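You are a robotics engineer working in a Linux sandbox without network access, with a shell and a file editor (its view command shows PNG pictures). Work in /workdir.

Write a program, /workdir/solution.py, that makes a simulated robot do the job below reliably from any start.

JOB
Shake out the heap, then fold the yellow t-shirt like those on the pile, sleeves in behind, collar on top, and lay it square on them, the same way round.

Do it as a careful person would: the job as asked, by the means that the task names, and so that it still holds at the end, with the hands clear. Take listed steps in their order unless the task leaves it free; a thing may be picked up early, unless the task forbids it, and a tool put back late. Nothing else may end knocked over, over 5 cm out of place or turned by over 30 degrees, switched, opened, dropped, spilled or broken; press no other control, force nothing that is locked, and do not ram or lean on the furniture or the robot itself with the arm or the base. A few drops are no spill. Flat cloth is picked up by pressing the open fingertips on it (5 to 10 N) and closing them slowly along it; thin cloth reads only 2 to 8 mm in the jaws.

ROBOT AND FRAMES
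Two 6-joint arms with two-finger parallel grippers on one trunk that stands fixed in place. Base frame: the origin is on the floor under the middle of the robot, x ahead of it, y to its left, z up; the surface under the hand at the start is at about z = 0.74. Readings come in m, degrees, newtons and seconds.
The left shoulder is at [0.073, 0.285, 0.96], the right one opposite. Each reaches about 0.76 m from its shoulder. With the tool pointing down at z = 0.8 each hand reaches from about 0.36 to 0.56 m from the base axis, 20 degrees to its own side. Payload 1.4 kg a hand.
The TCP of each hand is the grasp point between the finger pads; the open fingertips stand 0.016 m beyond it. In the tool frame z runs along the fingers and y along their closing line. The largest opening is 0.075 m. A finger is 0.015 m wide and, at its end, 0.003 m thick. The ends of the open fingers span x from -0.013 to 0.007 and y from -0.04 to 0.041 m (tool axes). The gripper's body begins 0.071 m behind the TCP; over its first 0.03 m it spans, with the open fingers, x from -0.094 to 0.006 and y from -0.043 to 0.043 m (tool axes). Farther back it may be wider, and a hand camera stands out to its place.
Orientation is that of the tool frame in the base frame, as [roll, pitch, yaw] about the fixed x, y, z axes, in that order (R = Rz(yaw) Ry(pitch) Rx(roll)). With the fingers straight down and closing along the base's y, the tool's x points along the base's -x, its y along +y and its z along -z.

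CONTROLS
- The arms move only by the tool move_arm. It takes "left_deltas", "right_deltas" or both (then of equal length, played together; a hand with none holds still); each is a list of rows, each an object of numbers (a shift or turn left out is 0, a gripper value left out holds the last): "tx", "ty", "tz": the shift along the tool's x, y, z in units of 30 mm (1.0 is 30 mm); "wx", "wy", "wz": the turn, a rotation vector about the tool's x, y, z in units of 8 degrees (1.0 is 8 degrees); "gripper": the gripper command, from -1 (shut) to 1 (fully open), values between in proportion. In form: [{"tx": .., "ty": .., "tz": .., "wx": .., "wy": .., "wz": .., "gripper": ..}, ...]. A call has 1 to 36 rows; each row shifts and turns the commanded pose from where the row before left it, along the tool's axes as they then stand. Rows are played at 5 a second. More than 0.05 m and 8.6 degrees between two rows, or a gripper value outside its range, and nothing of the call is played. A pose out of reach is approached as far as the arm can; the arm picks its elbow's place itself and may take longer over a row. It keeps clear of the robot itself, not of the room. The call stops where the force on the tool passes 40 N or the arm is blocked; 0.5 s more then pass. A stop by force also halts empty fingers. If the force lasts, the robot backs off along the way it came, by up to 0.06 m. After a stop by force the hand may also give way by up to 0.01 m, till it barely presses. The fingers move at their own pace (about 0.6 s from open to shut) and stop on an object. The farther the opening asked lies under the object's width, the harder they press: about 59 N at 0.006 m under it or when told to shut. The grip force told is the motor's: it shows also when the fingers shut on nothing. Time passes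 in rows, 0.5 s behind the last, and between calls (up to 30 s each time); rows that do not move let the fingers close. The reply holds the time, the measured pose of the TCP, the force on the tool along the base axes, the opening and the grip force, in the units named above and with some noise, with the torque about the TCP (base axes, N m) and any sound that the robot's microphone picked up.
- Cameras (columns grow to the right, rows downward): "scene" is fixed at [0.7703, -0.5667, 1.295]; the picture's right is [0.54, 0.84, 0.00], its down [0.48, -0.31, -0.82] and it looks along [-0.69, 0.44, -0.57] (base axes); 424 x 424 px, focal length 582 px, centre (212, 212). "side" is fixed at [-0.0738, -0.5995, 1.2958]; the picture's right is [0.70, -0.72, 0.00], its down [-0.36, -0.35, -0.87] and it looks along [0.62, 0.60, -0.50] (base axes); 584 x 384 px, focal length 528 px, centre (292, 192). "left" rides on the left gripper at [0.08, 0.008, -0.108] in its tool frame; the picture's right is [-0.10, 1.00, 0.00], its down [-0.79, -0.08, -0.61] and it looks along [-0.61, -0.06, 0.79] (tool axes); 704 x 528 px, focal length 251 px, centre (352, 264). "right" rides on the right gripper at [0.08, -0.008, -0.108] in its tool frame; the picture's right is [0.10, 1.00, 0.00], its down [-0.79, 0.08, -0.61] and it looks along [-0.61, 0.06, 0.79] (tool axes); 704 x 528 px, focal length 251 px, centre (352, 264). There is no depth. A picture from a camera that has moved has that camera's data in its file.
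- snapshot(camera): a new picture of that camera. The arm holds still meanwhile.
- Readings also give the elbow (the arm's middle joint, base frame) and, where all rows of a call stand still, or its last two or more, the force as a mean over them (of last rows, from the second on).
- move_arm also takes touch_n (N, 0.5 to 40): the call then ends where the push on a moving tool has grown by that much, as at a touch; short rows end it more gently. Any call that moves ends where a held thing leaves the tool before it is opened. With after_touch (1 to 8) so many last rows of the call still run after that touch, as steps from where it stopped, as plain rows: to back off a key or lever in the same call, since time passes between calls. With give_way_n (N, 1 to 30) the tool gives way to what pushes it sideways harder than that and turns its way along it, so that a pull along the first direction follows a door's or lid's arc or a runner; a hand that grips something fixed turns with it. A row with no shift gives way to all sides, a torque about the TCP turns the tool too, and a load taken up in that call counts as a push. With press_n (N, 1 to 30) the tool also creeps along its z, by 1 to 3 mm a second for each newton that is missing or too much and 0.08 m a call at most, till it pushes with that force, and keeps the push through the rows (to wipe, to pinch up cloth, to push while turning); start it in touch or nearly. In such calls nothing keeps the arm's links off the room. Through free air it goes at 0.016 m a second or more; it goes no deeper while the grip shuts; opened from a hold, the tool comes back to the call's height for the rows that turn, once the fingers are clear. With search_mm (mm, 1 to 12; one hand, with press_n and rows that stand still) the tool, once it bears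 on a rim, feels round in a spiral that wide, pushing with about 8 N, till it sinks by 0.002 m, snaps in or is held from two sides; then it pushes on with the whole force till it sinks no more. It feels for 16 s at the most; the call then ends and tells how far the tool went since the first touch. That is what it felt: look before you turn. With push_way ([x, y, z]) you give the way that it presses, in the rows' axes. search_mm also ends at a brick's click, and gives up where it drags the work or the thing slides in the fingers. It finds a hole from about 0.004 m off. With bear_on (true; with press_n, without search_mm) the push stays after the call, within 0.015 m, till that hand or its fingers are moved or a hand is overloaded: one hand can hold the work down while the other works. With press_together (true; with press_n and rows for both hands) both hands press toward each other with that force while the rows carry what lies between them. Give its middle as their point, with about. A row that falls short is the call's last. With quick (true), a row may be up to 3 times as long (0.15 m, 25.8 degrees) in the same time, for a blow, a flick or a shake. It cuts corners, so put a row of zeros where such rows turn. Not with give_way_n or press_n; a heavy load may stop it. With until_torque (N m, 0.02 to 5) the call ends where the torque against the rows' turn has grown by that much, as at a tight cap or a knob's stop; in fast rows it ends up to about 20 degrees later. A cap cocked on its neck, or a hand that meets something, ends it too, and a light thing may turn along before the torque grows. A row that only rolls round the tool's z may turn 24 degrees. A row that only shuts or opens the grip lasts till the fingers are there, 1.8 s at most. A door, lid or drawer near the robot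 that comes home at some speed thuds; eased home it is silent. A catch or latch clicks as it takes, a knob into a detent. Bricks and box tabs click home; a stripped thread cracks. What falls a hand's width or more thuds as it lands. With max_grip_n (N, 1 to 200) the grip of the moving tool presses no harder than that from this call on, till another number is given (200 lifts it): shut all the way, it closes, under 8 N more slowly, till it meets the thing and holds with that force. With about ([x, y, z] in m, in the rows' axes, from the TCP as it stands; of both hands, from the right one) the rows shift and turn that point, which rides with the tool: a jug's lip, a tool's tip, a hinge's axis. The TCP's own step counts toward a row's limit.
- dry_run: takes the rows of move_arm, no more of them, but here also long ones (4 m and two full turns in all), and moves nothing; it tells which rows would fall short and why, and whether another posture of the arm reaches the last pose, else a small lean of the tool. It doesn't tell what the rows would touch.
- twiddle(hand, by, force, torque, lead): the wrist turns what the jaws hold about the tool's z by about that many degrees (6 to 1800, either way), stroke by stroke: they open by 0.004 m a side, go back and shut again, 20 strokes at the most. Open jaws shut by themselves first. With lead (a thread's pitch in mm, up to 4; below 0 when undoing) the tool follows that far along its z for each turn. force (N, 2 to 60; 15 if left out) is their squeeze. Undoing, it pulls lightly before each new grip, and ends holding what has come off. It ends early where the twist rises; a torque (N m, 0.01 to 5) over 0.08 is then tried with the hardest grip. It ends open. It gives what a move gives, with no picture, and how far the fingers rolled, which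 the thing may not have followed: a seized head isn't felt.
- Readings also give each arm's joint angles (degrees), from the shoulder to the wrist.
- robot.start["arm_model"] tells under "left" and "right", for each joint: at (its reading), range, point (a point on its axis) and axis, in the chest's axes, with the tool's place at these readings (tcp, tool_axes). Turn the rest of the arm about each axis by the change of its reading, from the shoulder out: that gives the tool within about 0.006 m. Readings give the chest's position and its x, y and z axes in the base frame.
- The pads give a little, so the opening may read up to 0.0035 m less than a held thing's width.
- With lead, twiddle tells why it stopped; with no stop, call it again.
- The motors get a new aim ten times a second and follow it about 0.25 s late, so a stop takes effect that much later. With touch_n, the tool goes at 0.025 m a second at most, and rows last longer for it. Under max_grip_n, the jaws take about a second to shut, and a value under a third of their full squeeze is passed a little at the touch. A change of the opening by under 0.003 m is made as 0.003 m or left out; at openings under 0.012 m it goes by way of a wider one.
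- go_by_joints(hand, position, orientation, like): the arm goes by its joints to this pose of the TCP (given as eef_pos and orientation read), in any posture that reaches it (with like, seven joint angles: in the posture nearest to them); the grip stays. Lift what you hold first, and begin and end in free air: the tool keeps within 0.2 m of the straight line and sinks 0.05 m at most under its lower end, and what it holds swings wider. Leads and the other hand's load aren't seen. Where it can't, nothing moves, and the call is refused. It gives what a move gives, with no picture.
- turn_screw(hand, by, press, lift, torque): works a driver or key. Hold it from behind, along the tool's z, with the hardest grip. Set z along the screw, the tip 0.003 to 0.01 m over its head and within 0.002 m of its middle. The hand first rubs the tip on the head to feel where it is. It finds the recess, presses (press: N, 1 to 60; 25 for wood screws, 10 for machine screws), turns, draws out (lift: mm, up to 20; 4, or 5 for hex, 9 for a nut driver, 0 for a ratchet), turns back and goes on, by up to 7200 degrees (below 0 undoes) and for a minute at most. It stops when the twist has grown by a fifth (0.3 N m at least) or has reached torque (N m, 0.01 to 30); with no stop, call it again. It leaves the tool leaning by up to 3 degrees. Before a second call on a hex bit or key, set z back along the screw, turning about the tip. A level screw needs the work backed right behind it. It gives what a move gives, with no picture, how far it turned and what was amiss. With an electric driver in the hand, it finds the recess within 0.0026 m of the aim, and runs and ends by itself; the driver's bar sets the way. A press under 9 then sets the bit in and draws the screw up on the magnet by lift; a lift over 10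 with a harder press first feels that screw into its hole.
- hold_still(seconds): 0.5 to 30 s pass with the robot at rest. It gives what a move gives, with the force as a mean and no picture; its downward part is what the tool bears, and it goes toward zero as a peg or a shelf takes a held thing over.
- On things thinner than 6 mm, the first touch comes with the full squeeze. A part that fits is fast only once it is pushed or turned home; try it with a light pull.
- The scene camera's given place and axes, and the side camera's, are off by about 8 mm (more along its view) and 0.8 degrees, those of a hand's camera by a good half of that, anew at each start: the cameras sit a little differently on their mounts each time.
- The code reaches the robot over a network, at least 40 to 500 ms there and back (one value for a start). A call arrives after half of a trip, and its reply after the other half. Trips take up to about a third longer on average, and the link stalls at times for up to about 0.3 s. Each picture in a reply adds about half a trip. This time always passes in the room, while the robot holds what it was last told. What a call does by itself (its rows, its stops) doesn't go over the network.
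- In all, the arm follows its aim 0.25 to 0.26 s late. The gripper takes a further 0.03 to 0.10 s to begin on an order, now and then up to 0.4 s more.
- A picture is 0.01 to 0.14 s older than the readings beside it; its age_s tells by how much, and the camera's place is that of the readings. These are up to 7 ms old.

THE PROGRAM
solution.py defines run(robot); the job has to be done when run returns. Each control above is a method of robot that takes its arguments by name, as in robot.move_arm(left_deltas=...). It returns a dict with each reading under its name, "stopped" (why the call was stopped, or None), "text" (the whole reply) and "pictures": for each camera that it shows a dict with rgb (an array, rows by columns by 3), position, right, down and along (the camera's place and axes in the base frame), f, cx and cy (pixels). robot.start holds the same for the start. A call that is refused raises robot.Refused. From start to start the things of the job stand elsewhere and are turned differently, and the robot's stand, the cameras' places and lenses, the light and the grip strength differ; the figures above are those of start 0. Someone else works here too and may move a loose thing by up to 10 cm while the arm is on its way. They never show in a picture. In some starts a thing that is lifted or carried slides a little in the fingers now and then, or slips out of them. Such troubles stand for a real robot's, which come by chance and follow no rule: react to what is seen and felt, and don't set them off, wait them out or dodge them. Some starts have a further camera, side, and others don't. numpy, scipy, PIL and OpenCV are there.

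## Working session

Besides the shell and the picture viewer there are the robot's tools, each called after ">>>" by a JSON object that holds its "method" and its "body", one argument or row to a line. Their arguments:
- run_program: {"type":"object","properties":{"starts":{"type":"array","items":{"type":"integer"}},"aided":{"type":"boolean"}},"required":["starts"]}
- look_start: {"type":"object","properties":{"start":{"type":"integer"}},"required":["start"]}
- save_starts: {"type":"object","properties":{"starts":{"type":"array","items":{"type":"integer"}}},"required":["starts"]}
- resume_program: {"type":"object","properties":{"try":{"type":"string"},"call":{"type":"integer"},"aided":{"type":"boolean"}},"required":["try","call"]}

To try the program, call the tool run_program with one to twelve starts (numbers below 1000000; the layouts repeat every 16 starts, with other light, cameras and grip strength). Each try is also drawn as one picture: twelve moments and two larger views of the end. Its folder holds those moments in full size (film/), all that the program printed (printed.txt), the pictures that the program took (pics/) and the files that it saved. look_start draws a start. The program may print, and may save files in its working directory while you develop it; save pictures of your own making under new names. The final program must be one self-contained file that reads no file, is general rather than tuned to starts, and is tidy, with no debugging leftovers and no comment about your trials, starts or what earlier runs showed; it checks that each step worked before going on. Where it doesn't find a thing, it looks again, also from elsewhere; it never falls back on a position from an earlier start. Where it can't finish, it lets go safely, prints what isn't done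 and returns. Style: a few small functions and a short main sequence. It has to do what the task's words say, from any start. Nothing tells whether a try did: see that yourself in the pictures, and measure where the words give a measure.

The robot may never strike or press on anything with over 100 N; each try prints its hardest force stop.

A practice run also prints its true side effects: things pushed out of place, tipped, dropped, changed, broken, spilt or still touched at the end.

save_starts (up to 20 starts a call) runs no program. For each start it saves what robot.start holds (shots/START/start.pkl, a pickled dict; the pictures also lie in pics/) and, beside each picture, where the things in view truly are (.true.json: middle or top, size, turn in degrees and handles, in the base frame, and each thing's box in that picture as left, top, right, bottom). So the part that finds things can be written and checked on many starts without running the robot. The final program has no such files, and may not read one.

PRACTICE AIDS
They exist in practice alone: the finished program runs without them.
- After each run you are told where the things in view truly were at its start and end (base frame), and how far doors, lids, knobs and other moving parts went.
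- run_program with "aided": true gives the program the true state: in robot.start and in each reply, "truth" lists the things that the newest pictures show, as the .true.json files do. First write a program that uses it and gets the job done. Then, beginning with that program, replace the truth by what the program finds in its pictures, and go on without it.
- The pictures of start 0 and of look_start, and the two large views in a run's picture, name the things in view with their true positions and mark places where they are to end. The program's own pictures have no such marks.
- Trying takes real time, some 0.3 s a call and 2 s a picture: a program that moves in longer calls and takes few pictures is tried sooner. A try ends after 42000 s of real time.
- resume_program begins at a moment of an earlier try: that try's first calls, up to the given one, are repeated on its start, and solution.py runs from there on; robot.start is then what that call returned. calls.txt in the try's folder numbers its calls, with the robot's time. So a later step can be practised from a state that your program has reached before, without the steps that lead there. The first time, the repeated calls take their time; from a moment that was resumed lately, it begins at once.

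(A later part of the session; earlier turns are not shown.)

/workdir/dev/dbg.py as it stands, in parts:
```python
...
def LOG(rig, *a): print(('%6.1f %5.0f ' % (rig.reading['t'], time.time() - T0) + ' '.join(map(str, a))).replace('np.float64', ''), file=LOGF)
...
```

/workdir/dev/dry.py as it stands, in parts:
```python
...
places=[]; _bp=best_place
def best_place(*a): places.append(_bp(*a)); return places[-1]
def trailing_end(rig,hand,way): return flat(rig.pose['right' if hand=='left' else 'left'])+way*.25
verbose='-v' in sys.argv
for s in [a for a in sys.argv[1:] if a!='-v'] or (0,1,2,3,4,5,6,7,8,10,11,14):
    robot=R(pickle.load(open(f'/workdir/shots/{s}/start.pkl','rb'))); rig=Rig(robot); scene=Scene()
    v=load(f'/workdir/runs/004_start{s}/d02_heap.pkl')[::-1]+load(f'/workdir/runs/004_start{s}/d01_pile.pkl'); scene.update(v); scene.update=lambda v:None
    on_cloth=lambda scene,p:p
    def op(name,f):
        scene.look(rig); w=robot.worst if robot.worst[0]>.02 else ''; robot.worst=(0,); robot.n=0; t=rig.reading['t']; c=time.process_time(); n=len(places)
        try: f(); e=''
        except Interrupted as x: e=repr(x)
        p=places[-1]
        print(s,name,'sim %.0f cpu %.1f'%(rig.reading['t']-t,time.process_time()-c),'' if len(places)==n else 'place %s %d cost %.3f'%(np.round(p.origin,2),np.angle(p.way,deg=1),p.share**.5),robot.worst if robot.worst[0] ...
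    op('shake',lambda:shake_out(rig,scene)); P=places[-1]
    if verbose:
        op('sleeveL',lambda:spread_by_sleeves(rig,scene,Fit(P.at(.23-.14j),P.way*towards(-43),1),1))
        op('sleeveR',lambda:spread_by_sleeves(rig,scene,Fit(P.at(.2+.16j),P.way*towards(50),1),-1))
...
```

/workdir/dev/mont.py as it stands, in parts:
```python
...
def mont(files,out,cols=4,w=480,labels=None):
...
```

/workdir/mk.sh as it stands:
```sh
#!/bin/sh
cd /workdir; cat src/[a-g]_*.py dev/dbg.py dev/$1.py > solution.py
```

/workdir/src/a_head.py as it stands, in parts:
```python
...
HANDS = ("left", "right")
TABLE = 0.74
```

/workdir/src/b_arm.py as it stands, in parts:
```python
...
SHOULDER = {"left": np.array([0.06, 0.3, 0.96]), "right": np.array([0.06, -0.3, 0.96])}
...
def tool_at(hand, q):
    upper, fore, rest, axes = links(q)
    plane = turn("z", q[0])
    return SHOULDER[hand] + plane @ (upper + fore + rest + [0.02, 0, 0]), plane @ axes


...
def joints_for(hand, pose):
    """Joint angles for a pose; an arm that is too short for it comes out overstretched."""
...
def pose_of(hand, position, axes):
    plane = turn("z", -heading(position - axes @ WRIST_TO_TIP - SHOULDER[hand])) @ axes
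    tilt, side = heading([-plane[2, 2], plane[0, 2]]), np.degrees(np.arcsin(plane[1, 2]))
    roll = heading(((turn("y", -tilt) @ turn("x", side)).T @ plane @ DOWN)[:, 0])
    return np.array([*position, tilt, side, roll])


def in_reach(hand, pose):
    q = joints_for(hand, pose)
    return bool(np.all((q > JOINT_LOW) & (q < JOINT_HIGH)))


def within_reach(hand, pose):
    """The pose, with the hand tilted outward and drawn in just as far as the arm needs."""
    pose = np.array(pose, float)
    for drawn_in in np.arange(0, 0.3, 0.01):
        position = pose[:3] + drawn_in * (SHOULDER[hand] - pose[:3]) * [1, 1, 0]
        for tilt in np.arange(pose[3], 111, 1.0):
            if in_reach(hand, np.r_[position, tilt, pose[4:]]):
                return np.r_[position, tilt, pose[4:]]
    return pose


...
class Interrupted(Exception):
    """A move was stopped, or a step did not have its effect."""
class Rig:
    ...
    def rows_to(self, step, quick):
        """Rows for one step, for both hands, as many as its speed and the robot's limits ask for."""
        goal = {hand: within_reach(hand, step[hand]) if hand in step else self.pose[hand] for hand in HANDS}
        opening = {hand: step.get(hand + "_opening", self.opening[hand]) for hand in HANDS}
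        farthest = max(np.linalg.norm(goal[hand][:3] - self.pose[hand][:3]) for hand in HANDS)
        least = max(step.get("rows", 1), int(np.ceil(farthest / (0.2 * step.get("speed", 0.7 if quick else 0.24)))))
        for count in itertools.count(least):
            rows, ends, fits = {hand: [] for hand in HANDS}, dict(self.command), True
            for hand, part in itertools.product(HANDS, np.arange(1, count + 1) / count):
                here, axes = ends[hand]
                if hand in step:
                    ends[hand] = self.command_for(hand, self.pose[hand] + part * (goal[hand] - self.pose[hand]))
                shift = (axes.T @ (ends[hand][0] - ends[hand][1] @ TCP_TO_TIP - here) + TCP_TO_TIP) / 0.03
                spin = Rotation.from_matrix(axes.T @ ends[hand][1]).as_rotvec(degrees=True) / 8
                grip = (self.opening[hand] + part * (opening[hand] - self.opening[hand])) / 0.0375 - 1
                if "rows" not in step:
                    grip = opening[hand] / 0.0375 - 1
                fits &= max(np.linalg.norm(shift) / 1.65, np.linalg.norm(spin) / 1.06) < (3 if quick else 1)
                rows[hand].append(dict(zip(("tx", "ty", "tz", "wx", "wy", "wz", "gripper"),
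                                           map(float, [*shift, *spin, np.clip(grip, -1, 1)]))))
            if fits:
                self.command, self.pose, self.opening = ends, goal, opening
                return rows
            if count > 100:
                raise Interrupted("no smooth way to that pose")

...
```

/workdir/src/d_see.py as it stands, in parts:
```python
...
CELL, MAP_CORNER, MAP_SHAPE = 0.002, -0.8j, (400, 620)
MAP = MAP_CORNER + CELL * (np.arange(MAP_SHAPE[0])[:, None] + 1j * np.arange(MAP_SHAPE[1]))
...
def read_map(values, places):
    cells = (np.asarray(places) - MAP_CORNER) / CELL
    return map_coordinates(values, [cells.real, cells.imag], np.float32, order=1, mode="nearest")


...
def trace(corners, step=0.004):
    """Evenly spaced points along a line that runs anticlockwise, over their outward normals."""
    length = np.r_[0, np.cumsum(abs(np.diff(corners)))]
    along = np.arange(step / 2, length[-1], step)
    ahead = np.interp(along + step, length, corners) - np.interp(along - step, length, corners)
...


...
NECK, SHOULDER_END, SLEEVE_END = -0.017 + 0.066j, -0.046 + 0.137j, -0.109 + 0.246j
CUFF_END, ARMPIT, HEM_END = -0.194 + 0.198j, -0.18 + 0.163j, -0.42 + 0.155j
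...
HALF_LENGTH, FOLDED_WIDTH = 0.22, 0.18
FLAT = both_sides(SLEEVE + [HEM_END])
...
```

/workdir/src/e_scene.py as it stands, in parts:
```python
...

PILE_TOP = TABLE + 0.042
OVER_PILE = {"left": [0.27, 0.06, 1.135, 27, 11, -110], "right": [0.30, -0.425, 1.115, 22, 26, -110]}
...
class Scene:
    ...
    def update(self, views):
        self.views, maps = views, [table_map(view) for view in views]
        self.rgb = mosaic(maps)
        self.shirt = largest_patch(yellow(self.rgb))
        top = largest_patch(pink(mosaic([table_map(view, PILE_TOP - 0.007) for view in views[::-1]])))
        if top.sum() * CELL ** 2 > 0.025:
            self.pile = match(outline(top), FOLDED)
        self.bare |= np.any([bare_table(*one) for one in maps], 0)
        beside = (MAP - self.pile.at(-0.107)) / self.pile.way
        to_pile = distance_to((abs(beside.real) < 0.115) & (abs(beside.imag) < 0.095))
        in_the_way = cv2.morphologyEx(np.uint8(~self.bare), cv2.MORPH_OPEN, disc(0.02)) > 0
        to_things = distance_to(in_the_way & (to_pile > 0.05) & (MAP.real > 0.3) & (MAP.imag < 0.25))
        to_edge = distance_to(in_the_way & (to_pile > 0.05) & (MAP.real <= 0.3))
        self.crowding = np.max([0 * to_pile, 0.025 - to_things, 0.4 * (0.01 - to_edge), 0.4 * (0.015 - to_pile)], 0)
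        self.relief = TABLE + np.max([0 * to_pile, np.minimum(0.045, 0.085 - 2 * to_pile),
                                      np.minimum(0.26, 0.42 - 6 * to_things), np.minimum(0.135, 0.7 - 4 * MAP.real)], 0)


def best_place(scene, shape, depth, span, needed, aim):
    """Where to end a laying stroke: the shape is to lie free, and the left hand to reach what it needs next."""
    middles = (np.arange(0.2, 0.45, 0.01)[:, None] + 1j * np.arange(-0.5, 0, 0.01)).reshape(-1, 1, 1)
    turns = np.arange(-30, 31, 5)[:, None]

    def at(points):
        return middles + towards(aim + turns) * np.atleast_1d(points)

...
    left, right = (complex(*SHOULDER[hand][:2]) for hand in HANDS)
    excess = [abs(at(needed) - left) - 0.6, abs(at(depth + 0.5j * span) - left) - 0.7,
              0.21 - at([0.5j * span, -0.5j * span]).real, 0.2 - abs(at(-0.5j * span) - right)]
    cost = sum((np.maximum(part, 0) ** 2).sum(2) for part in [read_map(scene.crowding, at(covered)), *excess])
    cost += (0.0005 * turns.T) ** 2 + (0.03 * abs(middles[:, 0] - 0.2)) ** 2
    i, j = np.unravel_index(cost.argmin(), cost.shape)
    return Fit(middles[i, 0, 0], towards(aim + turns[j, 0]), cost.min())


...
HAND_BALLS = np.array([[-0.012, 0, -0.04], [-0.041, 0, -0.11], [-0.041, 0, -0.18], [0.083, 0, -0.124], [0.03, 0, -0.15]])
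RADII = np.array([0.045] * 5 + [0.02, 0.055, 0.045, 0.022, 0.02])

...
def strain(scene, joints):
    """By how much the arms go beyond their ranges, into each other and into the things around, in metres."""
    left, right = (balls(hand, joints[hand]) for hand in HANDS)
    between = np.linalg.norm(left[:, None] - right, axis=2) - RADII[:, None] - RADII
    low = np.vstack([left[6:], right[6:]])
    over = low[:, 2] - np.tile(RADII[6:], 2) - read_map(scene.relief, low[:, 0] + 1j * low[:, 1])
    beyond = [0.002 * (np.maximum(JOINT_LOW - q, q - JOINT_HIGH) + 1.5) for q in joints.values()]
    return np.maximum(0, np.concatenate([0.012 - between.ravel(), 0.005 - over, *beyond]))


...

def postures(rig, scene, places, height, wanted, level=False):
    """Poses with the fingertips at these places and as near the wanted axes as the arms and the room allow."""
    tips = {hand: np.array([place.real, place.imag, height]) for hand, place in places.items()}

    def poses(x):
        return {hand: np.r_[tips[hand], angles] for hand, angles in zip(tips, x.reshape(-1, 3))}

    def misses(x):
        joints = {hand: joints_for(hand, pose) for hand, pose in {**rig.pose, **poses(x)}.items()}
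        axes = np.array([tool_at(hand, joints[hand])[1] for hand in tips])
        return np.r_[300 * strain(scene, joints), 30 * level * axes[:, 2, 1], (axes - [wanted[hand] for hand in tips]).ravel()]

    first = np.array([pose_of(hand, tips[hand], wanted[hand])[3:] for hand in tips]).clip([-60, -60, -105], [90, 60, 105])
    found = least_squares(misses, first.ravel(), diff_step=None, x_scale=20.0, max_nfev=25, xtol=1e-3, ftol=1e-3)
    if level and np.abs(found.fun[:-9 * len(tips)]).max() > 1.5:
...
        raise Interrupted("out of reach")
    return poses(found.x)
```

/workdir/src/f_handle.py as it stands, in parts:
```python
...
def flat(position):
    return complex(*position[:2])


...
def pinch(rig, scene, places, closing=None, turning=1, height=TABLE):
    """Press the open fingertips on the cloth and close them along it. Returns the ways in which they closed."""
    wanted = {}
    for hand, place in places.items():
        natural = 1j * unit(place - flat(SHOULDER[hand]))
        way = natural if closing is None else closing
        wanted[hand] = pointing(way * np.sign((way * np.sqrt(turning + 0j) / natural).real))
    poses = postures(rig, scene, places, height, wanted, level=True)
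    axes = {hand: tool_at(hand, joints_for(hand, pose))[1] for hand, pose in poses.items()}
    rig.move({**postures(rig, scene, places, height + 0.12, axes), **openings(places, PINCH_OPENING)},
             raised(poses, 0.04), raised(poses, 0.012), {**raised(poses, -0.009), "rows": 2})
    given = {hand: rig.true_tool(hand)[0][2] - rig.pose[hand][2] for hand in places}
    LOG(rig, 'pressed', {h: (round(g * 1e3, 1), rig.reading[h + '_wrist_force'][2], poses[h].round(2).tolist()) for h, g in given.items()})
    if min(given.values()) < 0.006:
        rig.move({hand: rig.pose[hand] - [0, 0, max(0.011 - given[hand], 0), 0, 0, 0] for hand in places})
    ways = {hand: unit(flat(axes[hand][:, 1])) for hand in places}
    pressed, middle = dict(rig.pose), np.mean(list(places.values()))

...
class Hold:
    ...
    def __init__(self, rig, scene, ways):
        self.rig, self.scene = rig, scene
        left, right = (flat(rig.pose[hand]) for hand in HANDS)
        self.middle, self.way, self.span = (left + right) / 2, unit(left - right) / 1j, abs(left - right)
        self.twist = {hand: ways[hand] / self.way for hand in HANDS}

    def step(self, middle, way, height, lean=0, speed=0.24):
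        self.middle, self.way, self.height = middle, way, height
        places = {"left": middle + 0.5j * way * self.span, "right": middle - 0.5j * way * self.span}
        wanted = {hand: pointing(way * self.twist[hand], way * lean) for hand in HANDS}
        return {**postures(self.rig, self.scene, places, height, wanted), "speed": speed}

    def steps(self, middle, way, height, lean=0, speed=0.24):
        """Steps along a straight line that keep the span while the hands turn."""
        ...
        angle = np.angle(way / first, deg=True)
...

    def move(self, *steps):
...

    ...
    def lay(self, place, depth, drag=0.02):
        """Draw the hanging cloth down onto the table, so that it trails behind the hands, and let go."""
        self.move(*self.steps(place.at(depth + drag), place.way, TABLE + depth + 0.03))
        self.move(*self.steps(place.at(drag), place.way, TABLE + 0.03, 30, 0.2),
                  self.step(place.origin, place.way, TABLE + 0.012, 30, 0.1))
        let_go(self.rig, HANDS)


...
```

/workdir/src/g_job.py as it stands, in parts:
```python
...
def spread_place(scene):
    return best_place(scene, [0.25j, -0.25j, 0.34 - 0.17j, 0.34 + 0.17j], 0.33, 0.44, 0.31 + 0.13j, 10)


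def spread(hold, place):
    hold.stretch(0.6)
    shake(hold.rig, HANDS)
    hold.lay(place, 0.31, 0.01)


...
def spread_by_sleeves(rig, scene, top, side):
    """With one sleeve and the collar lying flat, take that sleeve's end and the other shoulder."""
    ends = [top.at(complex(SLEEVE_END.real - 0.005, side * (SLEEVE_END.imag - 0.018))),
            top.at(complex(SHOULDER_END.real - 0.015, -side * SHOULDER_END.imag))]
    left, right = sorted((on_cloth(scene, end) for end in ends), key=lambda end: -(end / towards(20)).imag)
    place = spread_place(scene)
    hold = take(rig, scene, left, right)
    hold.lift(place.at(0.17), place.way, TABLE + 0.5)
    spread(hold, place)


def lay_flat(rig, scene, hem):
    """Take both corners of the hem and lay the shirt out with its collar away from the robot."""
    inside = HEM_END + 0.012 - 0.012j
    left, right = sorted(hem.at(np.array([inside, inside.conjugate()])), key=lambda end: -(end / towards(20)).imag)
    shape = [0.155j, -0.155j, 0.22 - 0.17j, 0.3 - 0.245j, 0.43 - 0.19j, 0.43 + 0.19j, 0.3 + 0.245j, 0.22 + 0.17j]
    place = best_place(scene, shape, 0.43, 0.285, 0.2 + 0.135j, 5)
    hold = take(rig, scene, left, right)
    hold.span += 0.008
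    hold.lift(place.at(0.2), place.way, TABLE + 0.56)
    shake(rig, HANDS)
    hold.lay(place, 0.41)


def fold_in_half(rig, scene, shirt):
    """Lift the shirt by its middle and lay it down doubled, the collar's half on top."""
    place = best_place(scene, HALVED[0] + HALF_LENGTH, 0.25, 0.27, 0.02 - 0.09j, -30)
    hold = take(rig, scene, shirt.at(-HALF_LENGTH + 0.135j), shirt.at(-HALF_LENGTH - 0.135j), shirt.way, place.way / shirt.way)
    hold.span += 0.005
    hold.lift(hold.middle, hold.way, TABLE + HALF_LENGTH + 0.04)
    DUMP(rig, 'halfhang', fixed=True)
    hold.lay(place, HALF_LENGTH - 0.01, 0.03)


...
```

```bash
cd /workdir; python3 - <<'E'
s=open('src/e_scene.py').read()
s=s.replace('''    left, right = (complex(*SHOULDER[hand][:2]) for hand in HANDS)
    excess''','''    rim = trace(np.r_[shape, shape[0]], 0.06)[0]
    covered = np.r_[rim, (rim[::2] + rim.mean()) / 2, rim.mean()]
    left, right = (complex(*SHOULDER[hand][:2]) for hand in HANDS)
    excess''').replace("read_map(scene.crowding, at(shape))","read_map(scene.crowding, at(covered))")
s=s.replace('''        raise Interrupted("out of reach")''','''        LOG(rig, 'unreachable', places, np.abs(found.fun).argmax(), np.abs(found.fun).max(), found.x, found.nfev)
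        raise Interrupted("out of reach")''')
open('src/e_scene.py','w').write(s)
s=open('src/g_job.py').read()
s=s.replace("[0.25j, -0.25j, 0.17 + 0.2j, 0.17 - 0.2j, 0.34 + 0.17j, 0.34, 0.34 - 0.17j]","[0.25j, -0.25j, 0.34 - 0.17j, 0.34 + 0.17j]")
s=s.replace("np.r_[FLAT[0, ::15] - inside.real, 0.43 + 0.2j, 0.44, 0.43 - 0.2j]","[0.155j, -0.155j, 0.22 - 0.17j, 0.3 - 0.245j, 0.43 - 0.19j, 0.43 + 0.19j, 0.3 + 0.245j, 0.22 + 0.17j]")
s=s.replace("HALVED[0, ::15] + HALF_LENGTH","HALVED[0] + HALF_LENGTH")
open('src/g_job.py','w').write(s)
E
./mk.sh exp3; python3 dev/dry.py 0 2 1 -v; grep unreach /tmp/dry/log.txt
```

```text
0 shake sim 20 cpu 0.2 place (0.29-0.3j) 20 cost 0.014 0.003 Interrupted('out of reach') 
0 sleeveL sim 0 cpu 0.0 place (0.29-0.3j) 20 cost 0.014 0 Interrupted('out of reach') 
0 sleeveR sim 0 cpu 0.0 place (0.29-0.3j) 20 cost 0.014 0 Interrupted('out of reach') 
0 flat sim 0 cpu 0.0 place (0.23-0.27j) 5 cost 0.009 0 Interrupted('out of reach') 
0 half sim 19 cpu 0.7 place (0.32-0.17j) -25 cost 0.023 0.002  
0 pile sim 40 cpu 1.5  (0.065, 'arm6-7', 'call', 6, [0.37, -0.09, 1.11, 30.06, 4.48, -108.86], [0.5, -0.07, 1.11, 83.2, -35.4, 0.85])  
0 pile sim 23 cpu 0.6  (0.035, 'arm6-8', 'call', 7, [0.32, 0.13, 0.94, 7.99, 11.59, 47.78], [0.46, 0.18, 0.95, 40.02, 7.65, -41.04])  
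2 shake sim 20 cpu 0.2 place (0.27-0.33j) 20 cost 0.026 0.0 Interrupted('out of reach') 
2 sleeveL sim 0 cpu 0.0 place (0.27-0.33j) 20 cost 0.026 0 Interrupted('out of reach') 
2 sleeveR sim 0 cpu 0.0 place (0.27-0.33j) 20 cost 0.026 0 Interrupted('out of reach') 
2 flat sim 0 cpu 0.0 place (0.2-0.29j) 5 cost 0.032 0 Interrupted('out of reach') 
2 half sim 20 cpu 0.6 place (0.41-0.1j) -14 cost 0.021 0.003  
2 pile sim 12 cpu 146.2  0.012 Interrupted('no smooth way to that pose') 
2 pile sim 27 cpu 0.6  (0.327, 'low2', 'call', 3, [0.57, -0.11, 0.41, 54.49, 47.51, 13.51], [0.5, -0.28, 0.33, 1.33, -3.8, -8.17])  ('LOOK', (0.025, 'low0', 'call', 5, [0.24, -0.08, 0.86, 5.97, 44.62, -92.17], [0.39, -0.38, 0.89, 13.38, 11.51, -63.93]))
1 shake sim 3 cpu 0.1 place (0.23-0.19j) 0 cost 0.008 0 Interrupted('out of reach') 
1 sleeveL sim 0 cpu 0.0 place (0.23-0.19j) 0 cost 0.008 0 Interrupted('out of reach') 
1 sleeveR sim 0 cpu 0.0 place (0.23-0.19j) 0 cost 0.008 0 Interrupted('out of reach') 
1 flat sim 0 cpu 0.0 place (0.2-0.16j) 14 cost 0.106 0 Interrupted('out of reach') 
1 half sim 22 cpu 0.5 place (0.31-0.09j) -29 cost 0.004 0.004  
1 pile sim 25 cpu 0.8  0.005  
1 pile sim 24 cpu 0.6  0.008  
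  32.5     1 unreachable {'left': (0.34-0.20999999999999985j)} 110 34.79836247208496 [0. 0. 0.] 2
  43.7     1 unreachable {'left': np.complex128(0.5381612668483288-0.09847387871018959j), 'right': np.complex128(0.4443311621827232-0.45516690003026183j)} 110 47.86809490569502 [ 0.  0.  0.  0.  0. -0.] 2
  57.5     2 unreachable {'left': np.complex128(0.27361418343453947-0.09170964224144453j), 'right': np.complex128(0.5984749224251357-0.2663507034569668j)} 116 22.09972797500742 [0. 0. 0. 0. 0. 0.] 2
  71.3     3 unreachable {'left': np.complex128(0.5305164467064892-0.060281751083308965j), 'right': np.complex128(0.6283342076976305-0.3290338406280788j)} 110 38.19126195519423 [ 0.  0.  0.  0.  0. -0.] 2
  32.3     7 unreachable {'left': (0.34-0.23999999999999988j)} 110 43.217510315206376 [ 0. -0.  0.] 2
  43.5     7 unreachable {'left': np.complex128(0.5181612668483287-0.12847387871018962j), 'right': np.complex128(0.4243311621827232-0.48516690003026186j)} 110 49.49100922123868 [0. 0. 0. 0. 0. 0.] 2
  57.3     8 unreachable {'left': np.complex128(0.25361418343453945-0.12170964224144455j), 'right': np.complex128(0.5784749224251357-0.29635070345696685j)} 116 16.125429100081803 [ 0.  0.  0.  0. -0. -0.] 2
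  71.1     9 unreachable {'left': np.complex128(0.5105164467064892-0.09028175108330899j), 'right': np.complex128(0.6083342076976305-0.3590338406280788j)} 110 39.28612892187927 [0. 0. 0. 0. 0. 0.] 2
  15.3   158 unreachable {'right': np.complex128(0.2229994677769644-0.2598736417481623j)} 106 10.013244295120215 [ 0.  0. -0.] 2
  26.9   158 unreachable {'left': np.complex128(0.5321213041096643-0.08550354298370402j), 'right': np.complex128(0.32195364887266836-0.3885935571580137j)} 110 43.62118440863786 [ 0.  0.  0.  0.  0. -0.] 2
  40.7   159 unreachable {'left': np.complex128(0.28584186710182113+0.011333191496798518j), 'right': np.complex128(0.5313803455268615-0.2638846415240942j)} 104 47.21532511711123 [0. 0. 0. 0. 0. 0.] 2
  54.5   159 unreachable {'left': np.complex128(0.538-0.046999999999999736j), 'right': np.complex128(0.538-0.33299999999999974j)} 104 63.00000000000002 [ 0.  0.  0.  0.  0. -0.] 2
```

```bash
cd /workdir; python3 - <<'E'
s=open('src/e_scene.py').read()
a=s.index('def postures'); 
s=s[:a]+'''def postures(rig, scene, places, height, wanted, before=None):
    """Poses with the fingertips at these places and as near the wanted axes as the arms and the room allow.

    They follow on from the poses before; without those, they are for a pinch, with both fingertips level.
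    """
    tips = {hand: np.array([place.real, place.imag, height]) for hand, place in places.items()}
    first = np.array([(before[hand] if before else pose_of(hand, tips[hand], wanted[hand]))[3:] for hand in tips])

    def poses(change):
        return {hand: np.r_[tips[hand], angles] for hand, angles in zip(tips, first + change.reshape(-1, 3))}

    def misses(change):
        joints = {hand: joints_for(hand, pose) for hand, pose in {**rig.pose, **poses(change)}.items()}
        axes = np.array([tool_at(hand, joints[hand])[1] for hand in tips])
        return np.r_[300 * strain(scene, joints), 30 * (not before) * axes[:, 2, 1],
                     (axes - [wanted[hand] for hand in tips]).ravel(), 0.008 * change]

    found = least_squares(misses, np.zeros(first.size), x_scale=15.0, max_nfev=30, xtol=1e-3, ftol=1e-3)
    if not before and np.abs(found.fun[:-12 * len(tips)]).max() > 1.5:
        LOG(rig, 'unreachable', places, np.abs(found.fun).argmax(), np.abs(found.fun).max(), found.x, found.nfev)
        raise Interrupted("out of reach")
    return poses(found.x)
'''
s=s.replace("0.025 - to_things","0.015 - to_things").replace("abs(at(needed) - left) - 0.6,","abs(at(needed) - left) - 0.61,")
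s=s.replace("0.21 - at([0.5j * span, -0.5j * span]).real, 0.2 - abs","0.18 - at([0.5j * span, -0.5j * span]).real, 0.17 - abs").replace("np.arange(0.2, 0.45, 0.01)","np.arange(0.18, 0.45, 0.01)")
s=s.replace("(0.03 * abs(middles[:, 0] - 0.2)) ** 2","(0.05 * abs(middles[:, 0] - 0.25 + 0.2j)) ** 2")
open('src/e_scene.py','w').write(s)
s=open('src/f_handle.py').read()
s=s.replace("poses = postures(rig, scene, places, height, wanted, level=True)","poses = postures(rig, scene, places, height, wanted)")
s=s.replace("postures(rig, scene, places, height + 0.12, axes)","postures(rig, scene, places, height + 0.12, axes, poses)")
s=s.replace('''        self.rig, self.scene = rig, scene
''','''        self.rig, self.scene, self.poses = rig, scene, rig.pose
''')
s=s.replace('''        return {**postures(self.rig, self.scene, places, height, wanted), "speed": speed}''','''        self.poses = postures(self.rig, self.scene, places, height, wanted, self.poses)
        return {**self.poses, "speed": speed}''')
open('src/f_handle.py','w').write(s)
s=open('src/b_arm.py').read()
a=s.index('def within_reach'); b=s.index('View = ')
s=s[:a]+'''def within_reach(hand, pose):
    """The pose, with the hand tilted outward just as far as the arm needs."""
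    tilted = (pose + np.array([0, 0, 0, more, 0, 0]) for more in range(50))
    return next((one for one in tilted if in_reach(hand, one)), np.array(pose, float))


'''+s[b:]
s=s.replace("for count in itertools.count(least):","for count in range(least, least + 40):").replace('''            if count > 100:
                raise Interrupted("no smooth way to that pose")''','''        raise Interrupted("no smooth way to that pose")''')
open('src/b_arm.py','w').write(s)
s=open('dev/dry.py').read()
s=s.replace("def best_place(*a): places.append(_bp(*a)); return places[-1]","""def best_place(*a):
    p=_bp(*a); places.append(p); c=(p.at(np.array(a[1]))-MAP_CORNER)/CELL; cv2.polylines(IM[-1],[np.int32(np.c_[c.imag,c.real])],True,{10:(255,0,0),5:(0,0,255)}.get(a[-1],(0,150,0)),2); return p
IM=[]""").replace("on_cloth=lambda scene,p:p","on_cloth=lambda scene,p:p; IM.append(scene.rgb[...,::-1].copy())")
s+='''
sys.path.insert(0,'/workdir/dev'); from mont import mont
mont([i[40:390,60:560][::-1,::-1].copy() for i in IM],'/workdir/dev/m1.png',4,400)
'''
open('dev/dry.py','w').write(s)
E
./mk.sh exp3; timeout 500 python3 dev/dry.py -v | sed 's/cost/c/;s/place//' | cut -c1-190; grep unreach /tmp/dry/log.txt | cut -c1-250
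```

```text
0 shake sim 59 cpu 0.7  (0.3-0.3j) 20 c 0.009 0.003  
0 sleeveL sim 0 cpu 0.1  (0.3-0.3j) 20 c 0.009 0 Interrupted('out of reach') 
0 sleeveR sim 27 cpu 0.6  (0.3-0.3j) 20 c 0.009 0.0  
0 flat sim 24 cpu 0.7  (0.23-0.27j) 5 c 0.006 0.01  
0 half sim 17 cpu 0.4  (0.29-0.19j) -25 c 0.015 0.001  
0 pile sim 22 cpu 0.6  0.003  
0 pile sim 21 cpu 0.7  (0.025, 'arm5-8', 'call', 5, [0.36, -0.09, 1.12, 36.31, 20.92, 45.14], [0.51, -0.06, 1.12, 40.18, 2.85, -35.95])  
1 shake sim 60 cpu 0.7  (0.22-0.22j) 10 c 0.002 (0.018, 'low6', 'call', 3, [0.27, 0.05, 1.0, 5.38, -0.0, 30.0], [0.22, -0.26, 0.72, -3.23, -0.0, 0.0])  
1 sleeveL sim 27 cpu 0.6  (0.22-0.22j) 10 c 0.002 0.0  
1 sleeveR sim 27 cpu 0.6  (0.22-0.22j) 10 c 0.002 (0.031, 'low4', 'call', 3, [0.25, -0.01, 0.72, 0.37, -0.0, -0.0], [0.53, -0.23, 0.72, 12.82, 0.0, 0.0])  
1 flat sim 24 cpu 0.6  (0.18-0.09j) 5 c 0.057 (0.027, 'low4', 'call', 2, [0.5, -0.03, 0.72, 13.36, -0.0, -0.0], [0.55, -0.31, 0.72, 26.34, -0.0, -0.0])  
1 half sim 21 cpu 0.5  (0.29-0.18j) -25 c 0.003 0.012  
1 pile sim 23 cpu 0.6  0.003  
1 pile sim 21 cpu 0.6  0.011  
2 shake sim 59 cpu 0.7  (0.26-0.35j) 20 c 0.011 0.002  
2 sleeveL sim 0 cpu 0.1  (0.26-0.35j) 20 c 0.011 0 Interrupted('out of reach') 
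2 sleeveR sim 27 cpu 0.6  (0.26-0.35j) 20 c 0.011 (0.02, 'low4', 'call', 12, [0.34, -0.08, 0.93, 5.62, 27.79, -44.42], [0.49, -0.51, 0.93, 20.96, 22.41, -13.17])  
2 flat sim 0 cpu 0.0  (0.19-0.31j) 5 c 0.007 0 Interrupted('out of reach') 
2 half sim 18 cpu 0.5  (0.41-0.1j) -14 c 0.021 0.0  
2 pile sim 23 cpu 0.7  (0.021, 'low2', 'call', 3, [0.43, -0.19, 0.73, 27.69, -12.76, -26.72], [0.54, -0.23, 0.72, 0.54, -0.0, 63.03])  
2 pile sim 0 cpu 0.0  0 Interrupted('out of reach') 
3 shake sim 60 cpu 0.6  (0.24-0.28j) 10 c 0.004 0.003  
3 sleeveL sim 0 cpu 0.1  (0.24-0.28j) 10 c 0.004 0 Interrupted('out of reach') 
3 sleeveR sim 27 cpu 0.7  (0.24-0.28j) 10 c 0.004 0.002  
3 flat sim 23 cpu 0.6  (0.22-0.22j) 0 c 0.003 0.009  
3 half sim 19 cpu 0.6  (0.3-0.16j) -29 c 0.010 0.002  
3 pile sim 23 cpu 0.7  0.01  
3 pile sim 20 cpu 0.6  0.003  
4 shake sim 59 cpu 0.6  (0.27-0.34j) 20 c 0.011 0.003  
4 sleeveL sim 0 cpu 0.1  (0.27-0.34j) 20 c 0.011 0 Interrupted('out of reach') 
4 sleeveR sim 27 cpu 0.6  (0.27-0.34j) 20 c 0.011 0.001  
4 flat sim 0 cpu 0.0  (0.2-0.29j) 5 c 0.006 0 Interrupted('out of reach') 
4 half sim 18 cpu 0.4  (0.43-0.09j) -10 c 0.021 0.003  
4 pile sim 23 cpu 0.8  (0.019, 'low2', 'call', 3, [0.45, -0.18, 0.73, 29.49, -4.38, -8.94], [0.57, -0.21, 0.72, 5.06, 10.81, 67.81])  
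4 pile sim 0 cpu 0.0  0 Interrupted('out of reach') 
5 shake sim 59 cpu 0.6  (0.23-0.27j) 10 c 0.004 0.003  
5 sleeveL sim 27 cpu 0.6  (0.23-0.27j) 10 c 0.004 (0.016, 'low2', 'call', 2, [0.51, -0.12, 0.73, 28.08, -0.0, -0.0], [0.36, -0.45, 0.72, 0.33, -0.0, 0.0])  
5 sleeveR sim 27 cpu 0.7  (0.23-0.27j) 10 c 0.004 (0.026, 'low4', 'call', 2, [0.25, -0.06, 0.72, 0.42, -0.0, -0.0], [0.54, -0.29, 0.72, 17.13, -0.0, -0.0])  
5 flat sim 24 cpu 0.6  (0.18-0.27j) 5 c 0.048 0.003  
5 half sim 18 cpu 0.5  (0.3-0.18j) -25 c 0.009 0.001  
5 pile sim 23 cpu 0.6  0.005  
5 pile sim 21 cpu 0.6  0.003  
6 shake sim 59 cpu 0.6  (0.25-0.26j) 10 c 0.003 0.002  
6 sleeveL sim 27 cpu 0.6  (0.25-0.26j) 10 c 0.003 (0.02, 'low2', 'call', 2, [0.53, -0.11, 0.73, 29.91, 0.0, 0.0], [0.38, -0.44, 0.72, 0.35, 0.0, -0.0])  
6 sleeveR sim 27 cpu 0.7  (0.25-0.26j) 10 c 0.003 0.001  
6 flat sim 24 cpu 0.7  (0.21-0.23j) 5 c 0.003 0.009  
6 half sim 20 cpu 0.6  (0.29-0.18j) -25 c 0.005 0.003  
6 pile sim 23 cpu 0.8  0.01  
6 pile sim 21 cpu 0.6  0.004  
7 shake sim 60 cpu 0.6  (0.22-0.26j) 10 c 0.003 0.002  
7 sleeveL sim 27 cpu 0.7  (0.22-0.26j) 10 c 0.003 0.003  
7 sleeveR sim 27 cpu 0.7  (0.22-0.26j) 10 c 0.003 (0.023, 'low4', 'call', 2, [0.24, -0.05, 0.72, 0.41, -0.0, -0.0], [0.53, -0.28, 0.72, 0.94, -0.0, -0.0])  
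7 flat sim 24 cpu 0.7  (0.18-0.27j) 5 c 0.015 (0.061, 'low4', 'call', 3, [0.49, -0.08, 0.73, 18.87, -0.0, -0.0], [0.55, -0.33, 0.72, 10.99, 0.0, 0.0])  
7 half sim 18 cpu 0.5  (0.29-0.18j) -25 c 0.003 0.001  
7 pile sim 23 cpu 0.7  (0.023, 'arm4-2', 'call', 8, [0.23, -0.01, 0.94, -6.24, 13.72, -3.35], [0.37, 0.01, 0.93, 12.99, 30.05, 57.66])  
7 pile sim 21 cpu 0.7  0.003  
8 shake sim 61 cpu 0.7  (0.24-0.27j) 10 c 0.004 (0.018, 'low6', 'call', 3, [0.27, -0.0, 1.0, 6.42, 0.0, 30.0], [0.23, -0.31, 0.72, -2.28, 0.0, -0.0])  
8 sleeveL sim 27 cpu 0.7  (0.24-0.27j) 10 c 0.004 (0.019, 'low2', 'call', 3, [0.51, -0.13, 0.73, 29.69, -0.0, -0.0], [0.37, -0.44, 0.72, 0.34, -0.0, 0.0])  
8 sleeveR sim 27 cpu 0.7  (0.24-0.27j) 10 c 0.004 (0.026, 'low4', 'call', 3, [0.27, -0.06, 0.72, 0.43, -0.0, -0.0], [0.55, -0.28, 0.72, 15.22, -0.0, -0.0])  
8 flat sim 24 cpu 0.7  (0.18-0.25j) 0 c 0.031 0.006  
8 half sim 18 cpu 0.5  (0.3-0.16j) -29 c 0.005 0.001  
8 pile sim 23 cpu 0.7  0.009  
8 pile sim 21 cpu 0.7  0.003  
10 shake sim 60 cpu 0.7  (0.25-0.26j) 10 c 0.003 0.002  
10 sleeveL sim 27 cpu 0.7  (0.25-0.26j) 10 c 0.003 0.002  
10 sleeveR sim 27 cpu 0.7  (0.25-0.26j) 10 c 0.003 (0.025, 'low4', 'call', 2, [0.27, -0.05, 0.72, 0.42, -0.0, -0.0], [0.56, -0.28, 0.72, 10.13, 0.0, 0.0])  
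10 flat sim 0 cpu 0.1  (0.19-0.24j) 5 c 0.009 0 Interrupted('out of reach') 
10 half sim 20 cpu 0.6  (0.29-0.18j) -25 c 0.003 0.003  
10 pile sim 22 cpu 0.6  0.003  
10 pile sim 21 cpu 0.6  0.003  
11 shake sim 60 cpu 0.6  (0.24-0.27j) 10 c 0.004 0.003  
11 sleeveL sim 27 cpu 0.6  (0.24-0.27j) 10 c 0.004 (0.019, 'low2', 'call', 3, [0.51, -0.13, 0.73, 29.69, -0.0, -0.0], [0.37, -0.44, 0.72, 0.34, -0.0, 0.0])  
11 sleeveR sim 27 cpu 0.6  (0.24-0.27j) 10 c 0.004 0.007  
11 flat sim 23 cpu 0.6  (0.2-0.27j) 5 c 0.005 (0.028, 'low4', 'call', 3, [0.51, -0.09, 0.73, 23.78, 0.0, 0.0], [0.57, -0.34, 0.72, 6.22, 0.0, 0.0])  
11 half sim 18 cpu 0.4  (0.29-0.19j) -25 c 0.009 0.002  
11 pile sim 23 cpu 0.6  0.01  
11 pile sim 21 cpu 0.6  0.012  
14 shake sim 59 cpu 0.6  (0.25-0.36j) 20 c 0.012 0.003  
14 sleeveL sim 0 cpu 0.1  (0.25-0.36j) 20 c 0.012 0 Interrupted('out of reach') 
14 sleeveR sim 27 cpu 0.6  (0.25-0.36j) 20 c 0.012 0.001  
14 flat sim 23 cpu 0.6  (0.21-0.29j) 5 c 0.007 (0.027, 'low4', 'call', 3, [0.49, -0.13, 0.73, 27.91, -0.0, -0.0], [0.59, -0.38, 0.72, 14.53, 0.0, 0.0])  
14 half sim 18 cpu 0.5  (0.44-0.08j) -10 c 0.028 0.002  
14 pile sim 0 cpu 0.1  0 Interrupted('out of reach') 
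14 pile sim 0 cpu 0.0  0 Interrupted('out of reach') 
  83.0     2 unreachable {'left': np.complex128(0.5481612668483288-0.09847387871018959j), 'right': np.complex128(0.45433116218272324-0.45516690003026183j)} 102 2.8764922982007604 [31.478 -0.018 -0.028 -0.     0.    -0.   ] 13
  82.6    15 unreachable {'left': np.complex128(0.5081612668483287-0.14847387871018963j), 'right': np.complex128(0.4143311621827232-0.5051669000302619j)} 102 3.510372130467886 [32.368 -0.    -0.     1.736 -0.    -0.   ] 14
 133.7    17 unreachable {'left': np.complex128(0.5005164467064892-0.11028175108330901j), 'right': np.complex128(0.5983342076976305-0.3790338406280788j)} 110 31.53429053583138 [ 6.878  0.     0.     2.532 -0.    -0.   ] 11
 210.4    19 unreachable {'left': np.complex128(0.41085443159799995-0.1934038004935788j), 'right': np.complex128(0.5557433055413602-0.23222665725895691j)} 104 4.491206784251033 [23.883 12.086  0.881  2.034  2.616  4.825] 14
  83.9    21 unreachable {'left': np.complex128(0.519385783303826-0.12462826507504521j), 'right': np.complex128(0.36504207562444857-0.4596088912309214j)} 102 2.139684703422283 [30.435  0.     0.     0.    -0.     0.   ] 10
  83.0    27 unreachable {'left': np.complex128(0.5181612668483287-0.13847387871018962j), 'right': np.complex128(0.4243311621827232-0.49516690003026187j)} 102 3.535538346285926 [32.403  0.     0.     0.     0.     0.   ] 12
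 133.9    29 unreachable {'left': np.complex128(0.5105164467064892-0.100281751083309j), 'right': np.complex128(0.6083342076976305-0.3690338406280788j)} 104 6.892564788603704 [30.654  0.     0.    22.867 -0.    -0.   ] 9
 211.4    31 unreachable {'left': np.complex128(0.4389918578352817-0.18297390221277163j), 'right': np.complex128(0.5867130207871128-0.20902112886281118j)} 104 1.9438752476498942 [34.768 27.798 -2.173 16.901 -4.447  4.807] 13
 159.7    64 unreachable {'left': np.complex128(0.528489098521389-0.06568885259783949j), 'right': np.complex128(0.5781524773341311-0.347343869959331j)} 110 33.515464316612835 [ 3.738 -0.     0.     1.55  -0.    -0.   ] 9
  83.0    76 unreachable {'left': np.complex128(0.4981612668483288-0.15847387871018964j), 'right': np.complex128(0.4043311621827232-0.5151669000302619j)} 102 3.537163747284088 [32.406  0.     0.     0.     0.    -0.   ] 12
 194.8    79 unreachable {'left': np.complex128(0.4489918578352817-0.1729739022127716j), 'right': np.complex128(0.5967130207871129-0.19902112886281115j)} 120 1.9186531282033787 [ 25.497 -16.161   9.003   6.8    15.232   3.594] 30
 208.6    79 unreachable {'left': np.complex128(0.4489918578352817-0.1729739022127716j), 'right': np.complex128(0.5967130207871129-0.19902112886281115j)} 104 3.426589151997882 [35.888 27.688 -2.204 19.459 -5.001  5.144] 11
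```

View /workdir/dev/m1.png

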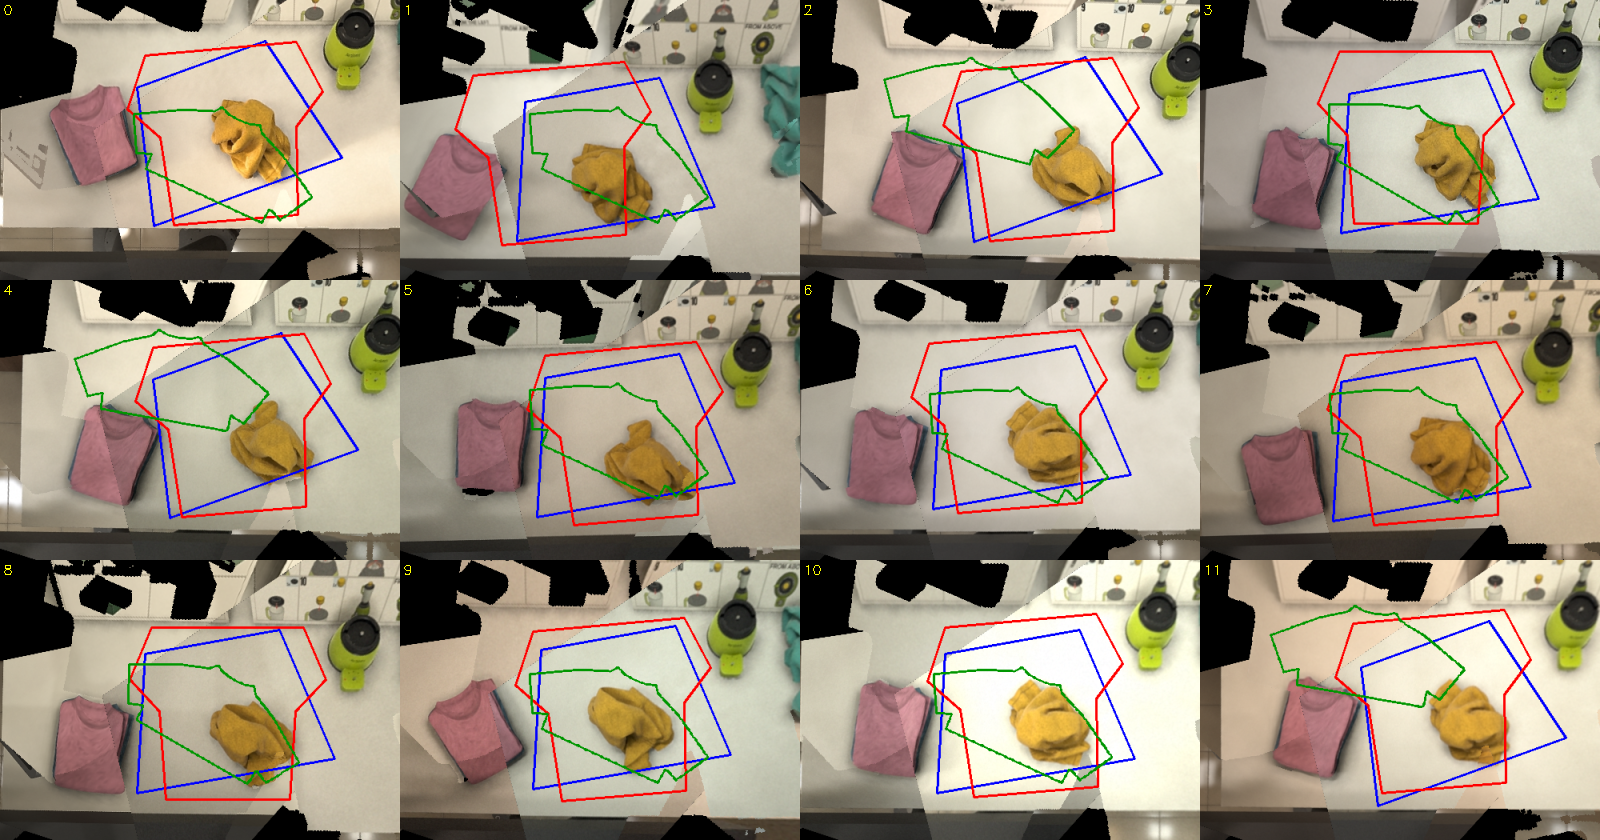

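```bash
cd /workdir; python3 - <<'E'
s=open('src/e_scene.py').read()
a=s.index('        self.relief = '); b=s.index('def best_place')
s=s[:a]+'''        self.obstacles = [(to_pile, PILE_TOP), (to_things, 1.0), (MAP.real - BEAM_FRONT, BEAM_TOP)]


'''+s[b:]
s=s.replace("PILE_TOP = TABLE + 0.042","PILE_TOP, BEAM_TOP, BEAM_FRONT = TABLE + 0.042, 0.87, 0.12")
s=s.replace('''    over = low[:, 2] - np.tile(RADII[6:], 2) - read_map(scene.relief, low[:, 0] + 1j * low[:, 1])
''','''    clear = [np.maximum(read_map(distance, low[:, 0] + 1j * low[:, 1]), low[:, 2] - top) for distance, top in scene.obstacles]
    over = np.min(clear + [low[:, 2] - TABLE - 0.01], 0) - np.tile(RADII[6:], 2)
''').replace("0.005 - over","0.004 - over").replace("0.045, 0.022, 0.02])","0.045, 0.016, 0.02])")
s=s.replace("(before[hand] if before else pose_of(hand, tips[hand], wanted[hand]))[3:] for hand in tips])","(before[hand] if before else within_reach(hand, pose_of(hand, tips[hand], wanted[hand])))[3:]\n                      for hand in tips])")
s=s.replace("np.arange(0.18, 0.45, 0.01)","np.arange(0.18, 0.345, 0.01)").replace("- left) - 0.7,","- left) - 0.715,").replace("- left) - 0.61,","- left) - 0.605,")
s=s.replace("0.012 - between.ravel()","0.015 - between.ravel()")
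open('src/e_scene.py','w').write(s)
s=open('src/f_handle.py').read()
s=s.replace("self.move(*self.steps(place.at(drag), place.way, TABLE + 0.03, 30, 0.2),","self.move(*self.steps(place.at(max(drag, 0)), place.way, TABLE + 0.03 - min(drag, 0), 30, 0.2),")
open('src/f_handle.py','w').write(s)
s=open('src/g_job.py').read()
s=s.replace("[0.25j, -0.25j, 0.34 - 0.17j, 0.34 + 0.17j], 0.33, 0.44, 0.31 + 0.13j, 10)","[0.25j, -0.25j, 0.32 - 0.17j, 0.32 + 0.17j], 0.29, 0.44, 0.29 + 0.12j, 10)")
s=s.replace("hold.lay(place, 0.31, 0.01)","hold.lay(place, 0.31, -0.03)")
a=s.index("    ends = [top.at(complex(SLEEVE_END"); b=s.index("    left, right = sorted((on_cloth")
s=s[:a]+'''    cuff = np.linspace(SLEEVE_END, CUFF_END, 6) - 0.005 - 0.016j
    cuff = top.at(cuff.real + 1j * side * cuff.imag)
    far = np.maximum(abs(cuff - flat(SHOULDER["left" if side * top.way.real > 0 else "right"])), 0.595)
    ends = [cuff[far.argmin()], top.at(SHOULDER_END.real - 0.015 - 1j * side * SHOULDER_END.imag)]
'''+s[b:]
open('src/g_job.py','w').write(s)
s=open('dev/dry.py').read()
s=s.replace(".23-.14j",".2-.14j").replace(".2+.16j",".17+.16j").replace(".32-.42",".3-.42")
s=s.replace("if robot.worst[0]>.012 else","if robot.worst[0]>.018 else").replace("        print(s,name,","        if e or w or robot.worst[0]>.018 or '-a' in sys.argv: print(s,name,").replace("if a!='-v'","if a[0]!='-'")
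open('dev/dry.py','w').write(s)
E
./mk.sh exp3; timeout 500 python3 dev/dry.py -v | sed 's/cost/c/;s/place//' | cut -c1-190; grep unreach /tmp/dry/log.txt | sed 's/np.complex128//g; s/\(\.[0-9][0-9][0-9]\)[0-9]*/\1/g' | cut -c1-250
```

```text
0 sleeveR sim 27 cpu 0.7  (0.27-0.29j) 14 c 0.009 (0.031, 'low0', 'call', 12, [0.21, -0.07, 0.8, -2.21, 28.96, -24.92], [0.33, -0.51, 0.8, 15.0, 25.92, 5.12])  
0 flat sim 23 cpu 0.6  (0.24-0.27j) 5 c 0.004 (0.029, 'low6', 'call', 8, [0.21, -0.13, 0.79, 7.76, 28.59, 19.51], [0.24, -0.41, 0.78, 24.13, 17.8, 13.98])  
1 sleeveR sim 0 cpu 0.0  (0.24-0.21j) 10 c 0.001 0 Interrupted('out of reach') 
1 flat sim 0 cpu 0.0  (0.18-0.09j) 5 c 0.057 0 Interrupted('out of reach') 
2 flat sim 0 cpu 0.0  (0.19-0.28j) 0 c 0.006 0 Interrupted('out of reach') 
3 sleeveL sim 27 cpu 0.7  (0.23-0.28j) 10 c 0.004 (0.019, 'low6', 'call', 14, [0.2, -0.06, 0.79, -12.2, -4.22, 44.69], [0.25, -0.51, 0.78, 14.97, 25.97, 49.2])  
3 flat sim 23 cpu 0.7  (0.22-0.22j) 0 c 0.003 (0.025, 'low6', 'call', 7, [0.22, -0.08, 0.75, 13.89, 26.56, 11.67], [0.22, -0.36, 0.75, 13.33, 14.04, -0.47])  
4 flat sim 23 cpu 0.6  (0.2-0.27j) 0 c 0.005 (0.033, 'low6', 'call', 7, [0.2, -0.13, 0.76, 5.06, 17.53, 7.82], [0.2, -0.41, 0.75, 15.43, 1.03, 3.94])  
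5 sleeveL sim 27 cpu 0.6  (0.23-0.26j) 10 c 0.003 (0.019, 'low6', 'call', 14, [0.2, -0.04, 0.79, -11.25, -5.5, 49.12], [0.25, -0.49, 0.78, 16.08, 25.44, 52.93])  
5 flat sim 0 cpu 0.0  (0.18-0.27j) 5 c 0.048 0 Interrupted('out of reach') 
6 flat sim 25 cpu 0.6  (0.21-0.23j) 5 c 0.003 (0.027, 'low6', 'call', 8, [0.2, -0.1, 0.75, 2.22, 13.22, 13.92], [0.22, -0.37, 0.75, 15.66, 5.78, 6.97])  
7 shake sim 59 cpu 0.6  (0.25-0.26j) 10 c 0.003 (0.024, 'low2', 'call', 25, [0.21, -0.04, 0.75, -0.06, 16.12, 31.29], [0.29, -0.48, 0.75, 18.16, 24.41, 58.91])  
7 sleeveR sim 27 cpu 0.6  (0.25-0.26j) 10 c 0.003 (0.025, 'low0', 'call', 13, [0.2, -0.03, 0.79, 12.26, 13.99, -36.97], [0.27, -0.49, 0.78, 22.04, 20.85, -6.82])  
7 flat sim 0 cpu 0.0  (0.18-0.27j) 5 c 0.015 0 Interrupted('out of reach') 
7 pile sim 23 cpu 0.7  (0.024, 'arm4-2', 'call', 8, [0.23, -0.01, 0.94, -5.78, 14.07, -1.89], [0.37, 0.01, 0.93, 12.1, 30.44, 58.32])  
8 flat sim 0 cpu 0.0  (0.18-0.25j) 0 c 0.031 0 Interrupted('out of reach') 
10 sleeveL sim 27 cpu 0.7  (0.23-0.25j) 10 c 0.003 (0.019, 'low6', 'call', 14, [0.2, -0.03, 0.79, -10.61, -5.84, 48.89], [0.25, -0.48, 0.78, 16.6, 25.28, 53.34])  
11 flat sim 23 cpu 0.6  (0.21-0.24j) 0 c 0.004 (0.032, 'low6', 'call', 8, [0.21, -0.11, 0.75, 14.53, 24.63, 10.98], [0.21, -0.38, 0.75, 13.84, 3.13, 6.05])  
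14 flat sim 0 cpu 0.0  (0.2-0.27j) 0 c 0.006 0 Interrupted('out of reach') 
 123.8    10 unreachable {'left': (0.230-0.007j), 'right': (0.521-0.236j)} 104 4.793 [0. 0. 0. 0. 0. 0.] 1
 137.6    10 unreachable {'left': (0.498-0.019j), 'right': (0.548-0.300j)} 104 15.097 [-0.042 -0.    -0.     0.    -0.     0.   ] 6
 159.5    17 unreachable {'left': (0.471-0.117j), 'right': (0.569-0.385j)} 104 4.251 [-0.319  0.     0.     0.196  0.     0.   ] 9
 160.0    39 unreachable {'left': (0.488-0.069j), 'right': (0.538-0.350j)} 104 9.059 [ 0.034 -0.    -0.    -0.     0.    -0.   ] 2
 158.7    53 unreachable {'left': (0.508-0.069j), 'right': (0.558-0.350j)} 104 4.804 [-0. -0.  0. -0. -0.  0.] 13
 161.2    59 unreachable {'left': (0.498-0.079j), 'right': (0.548-0.360j)} 104 8.792 [ 0.086 -0.     0.    -0.     0.     0.   ] 6
 158.9    82 unreachable {'left': (0.470-0.118j), 'right': (0.591-0.377j)} 104 1.740 [0. 0. 0. 0. 0. 0.] 14
```

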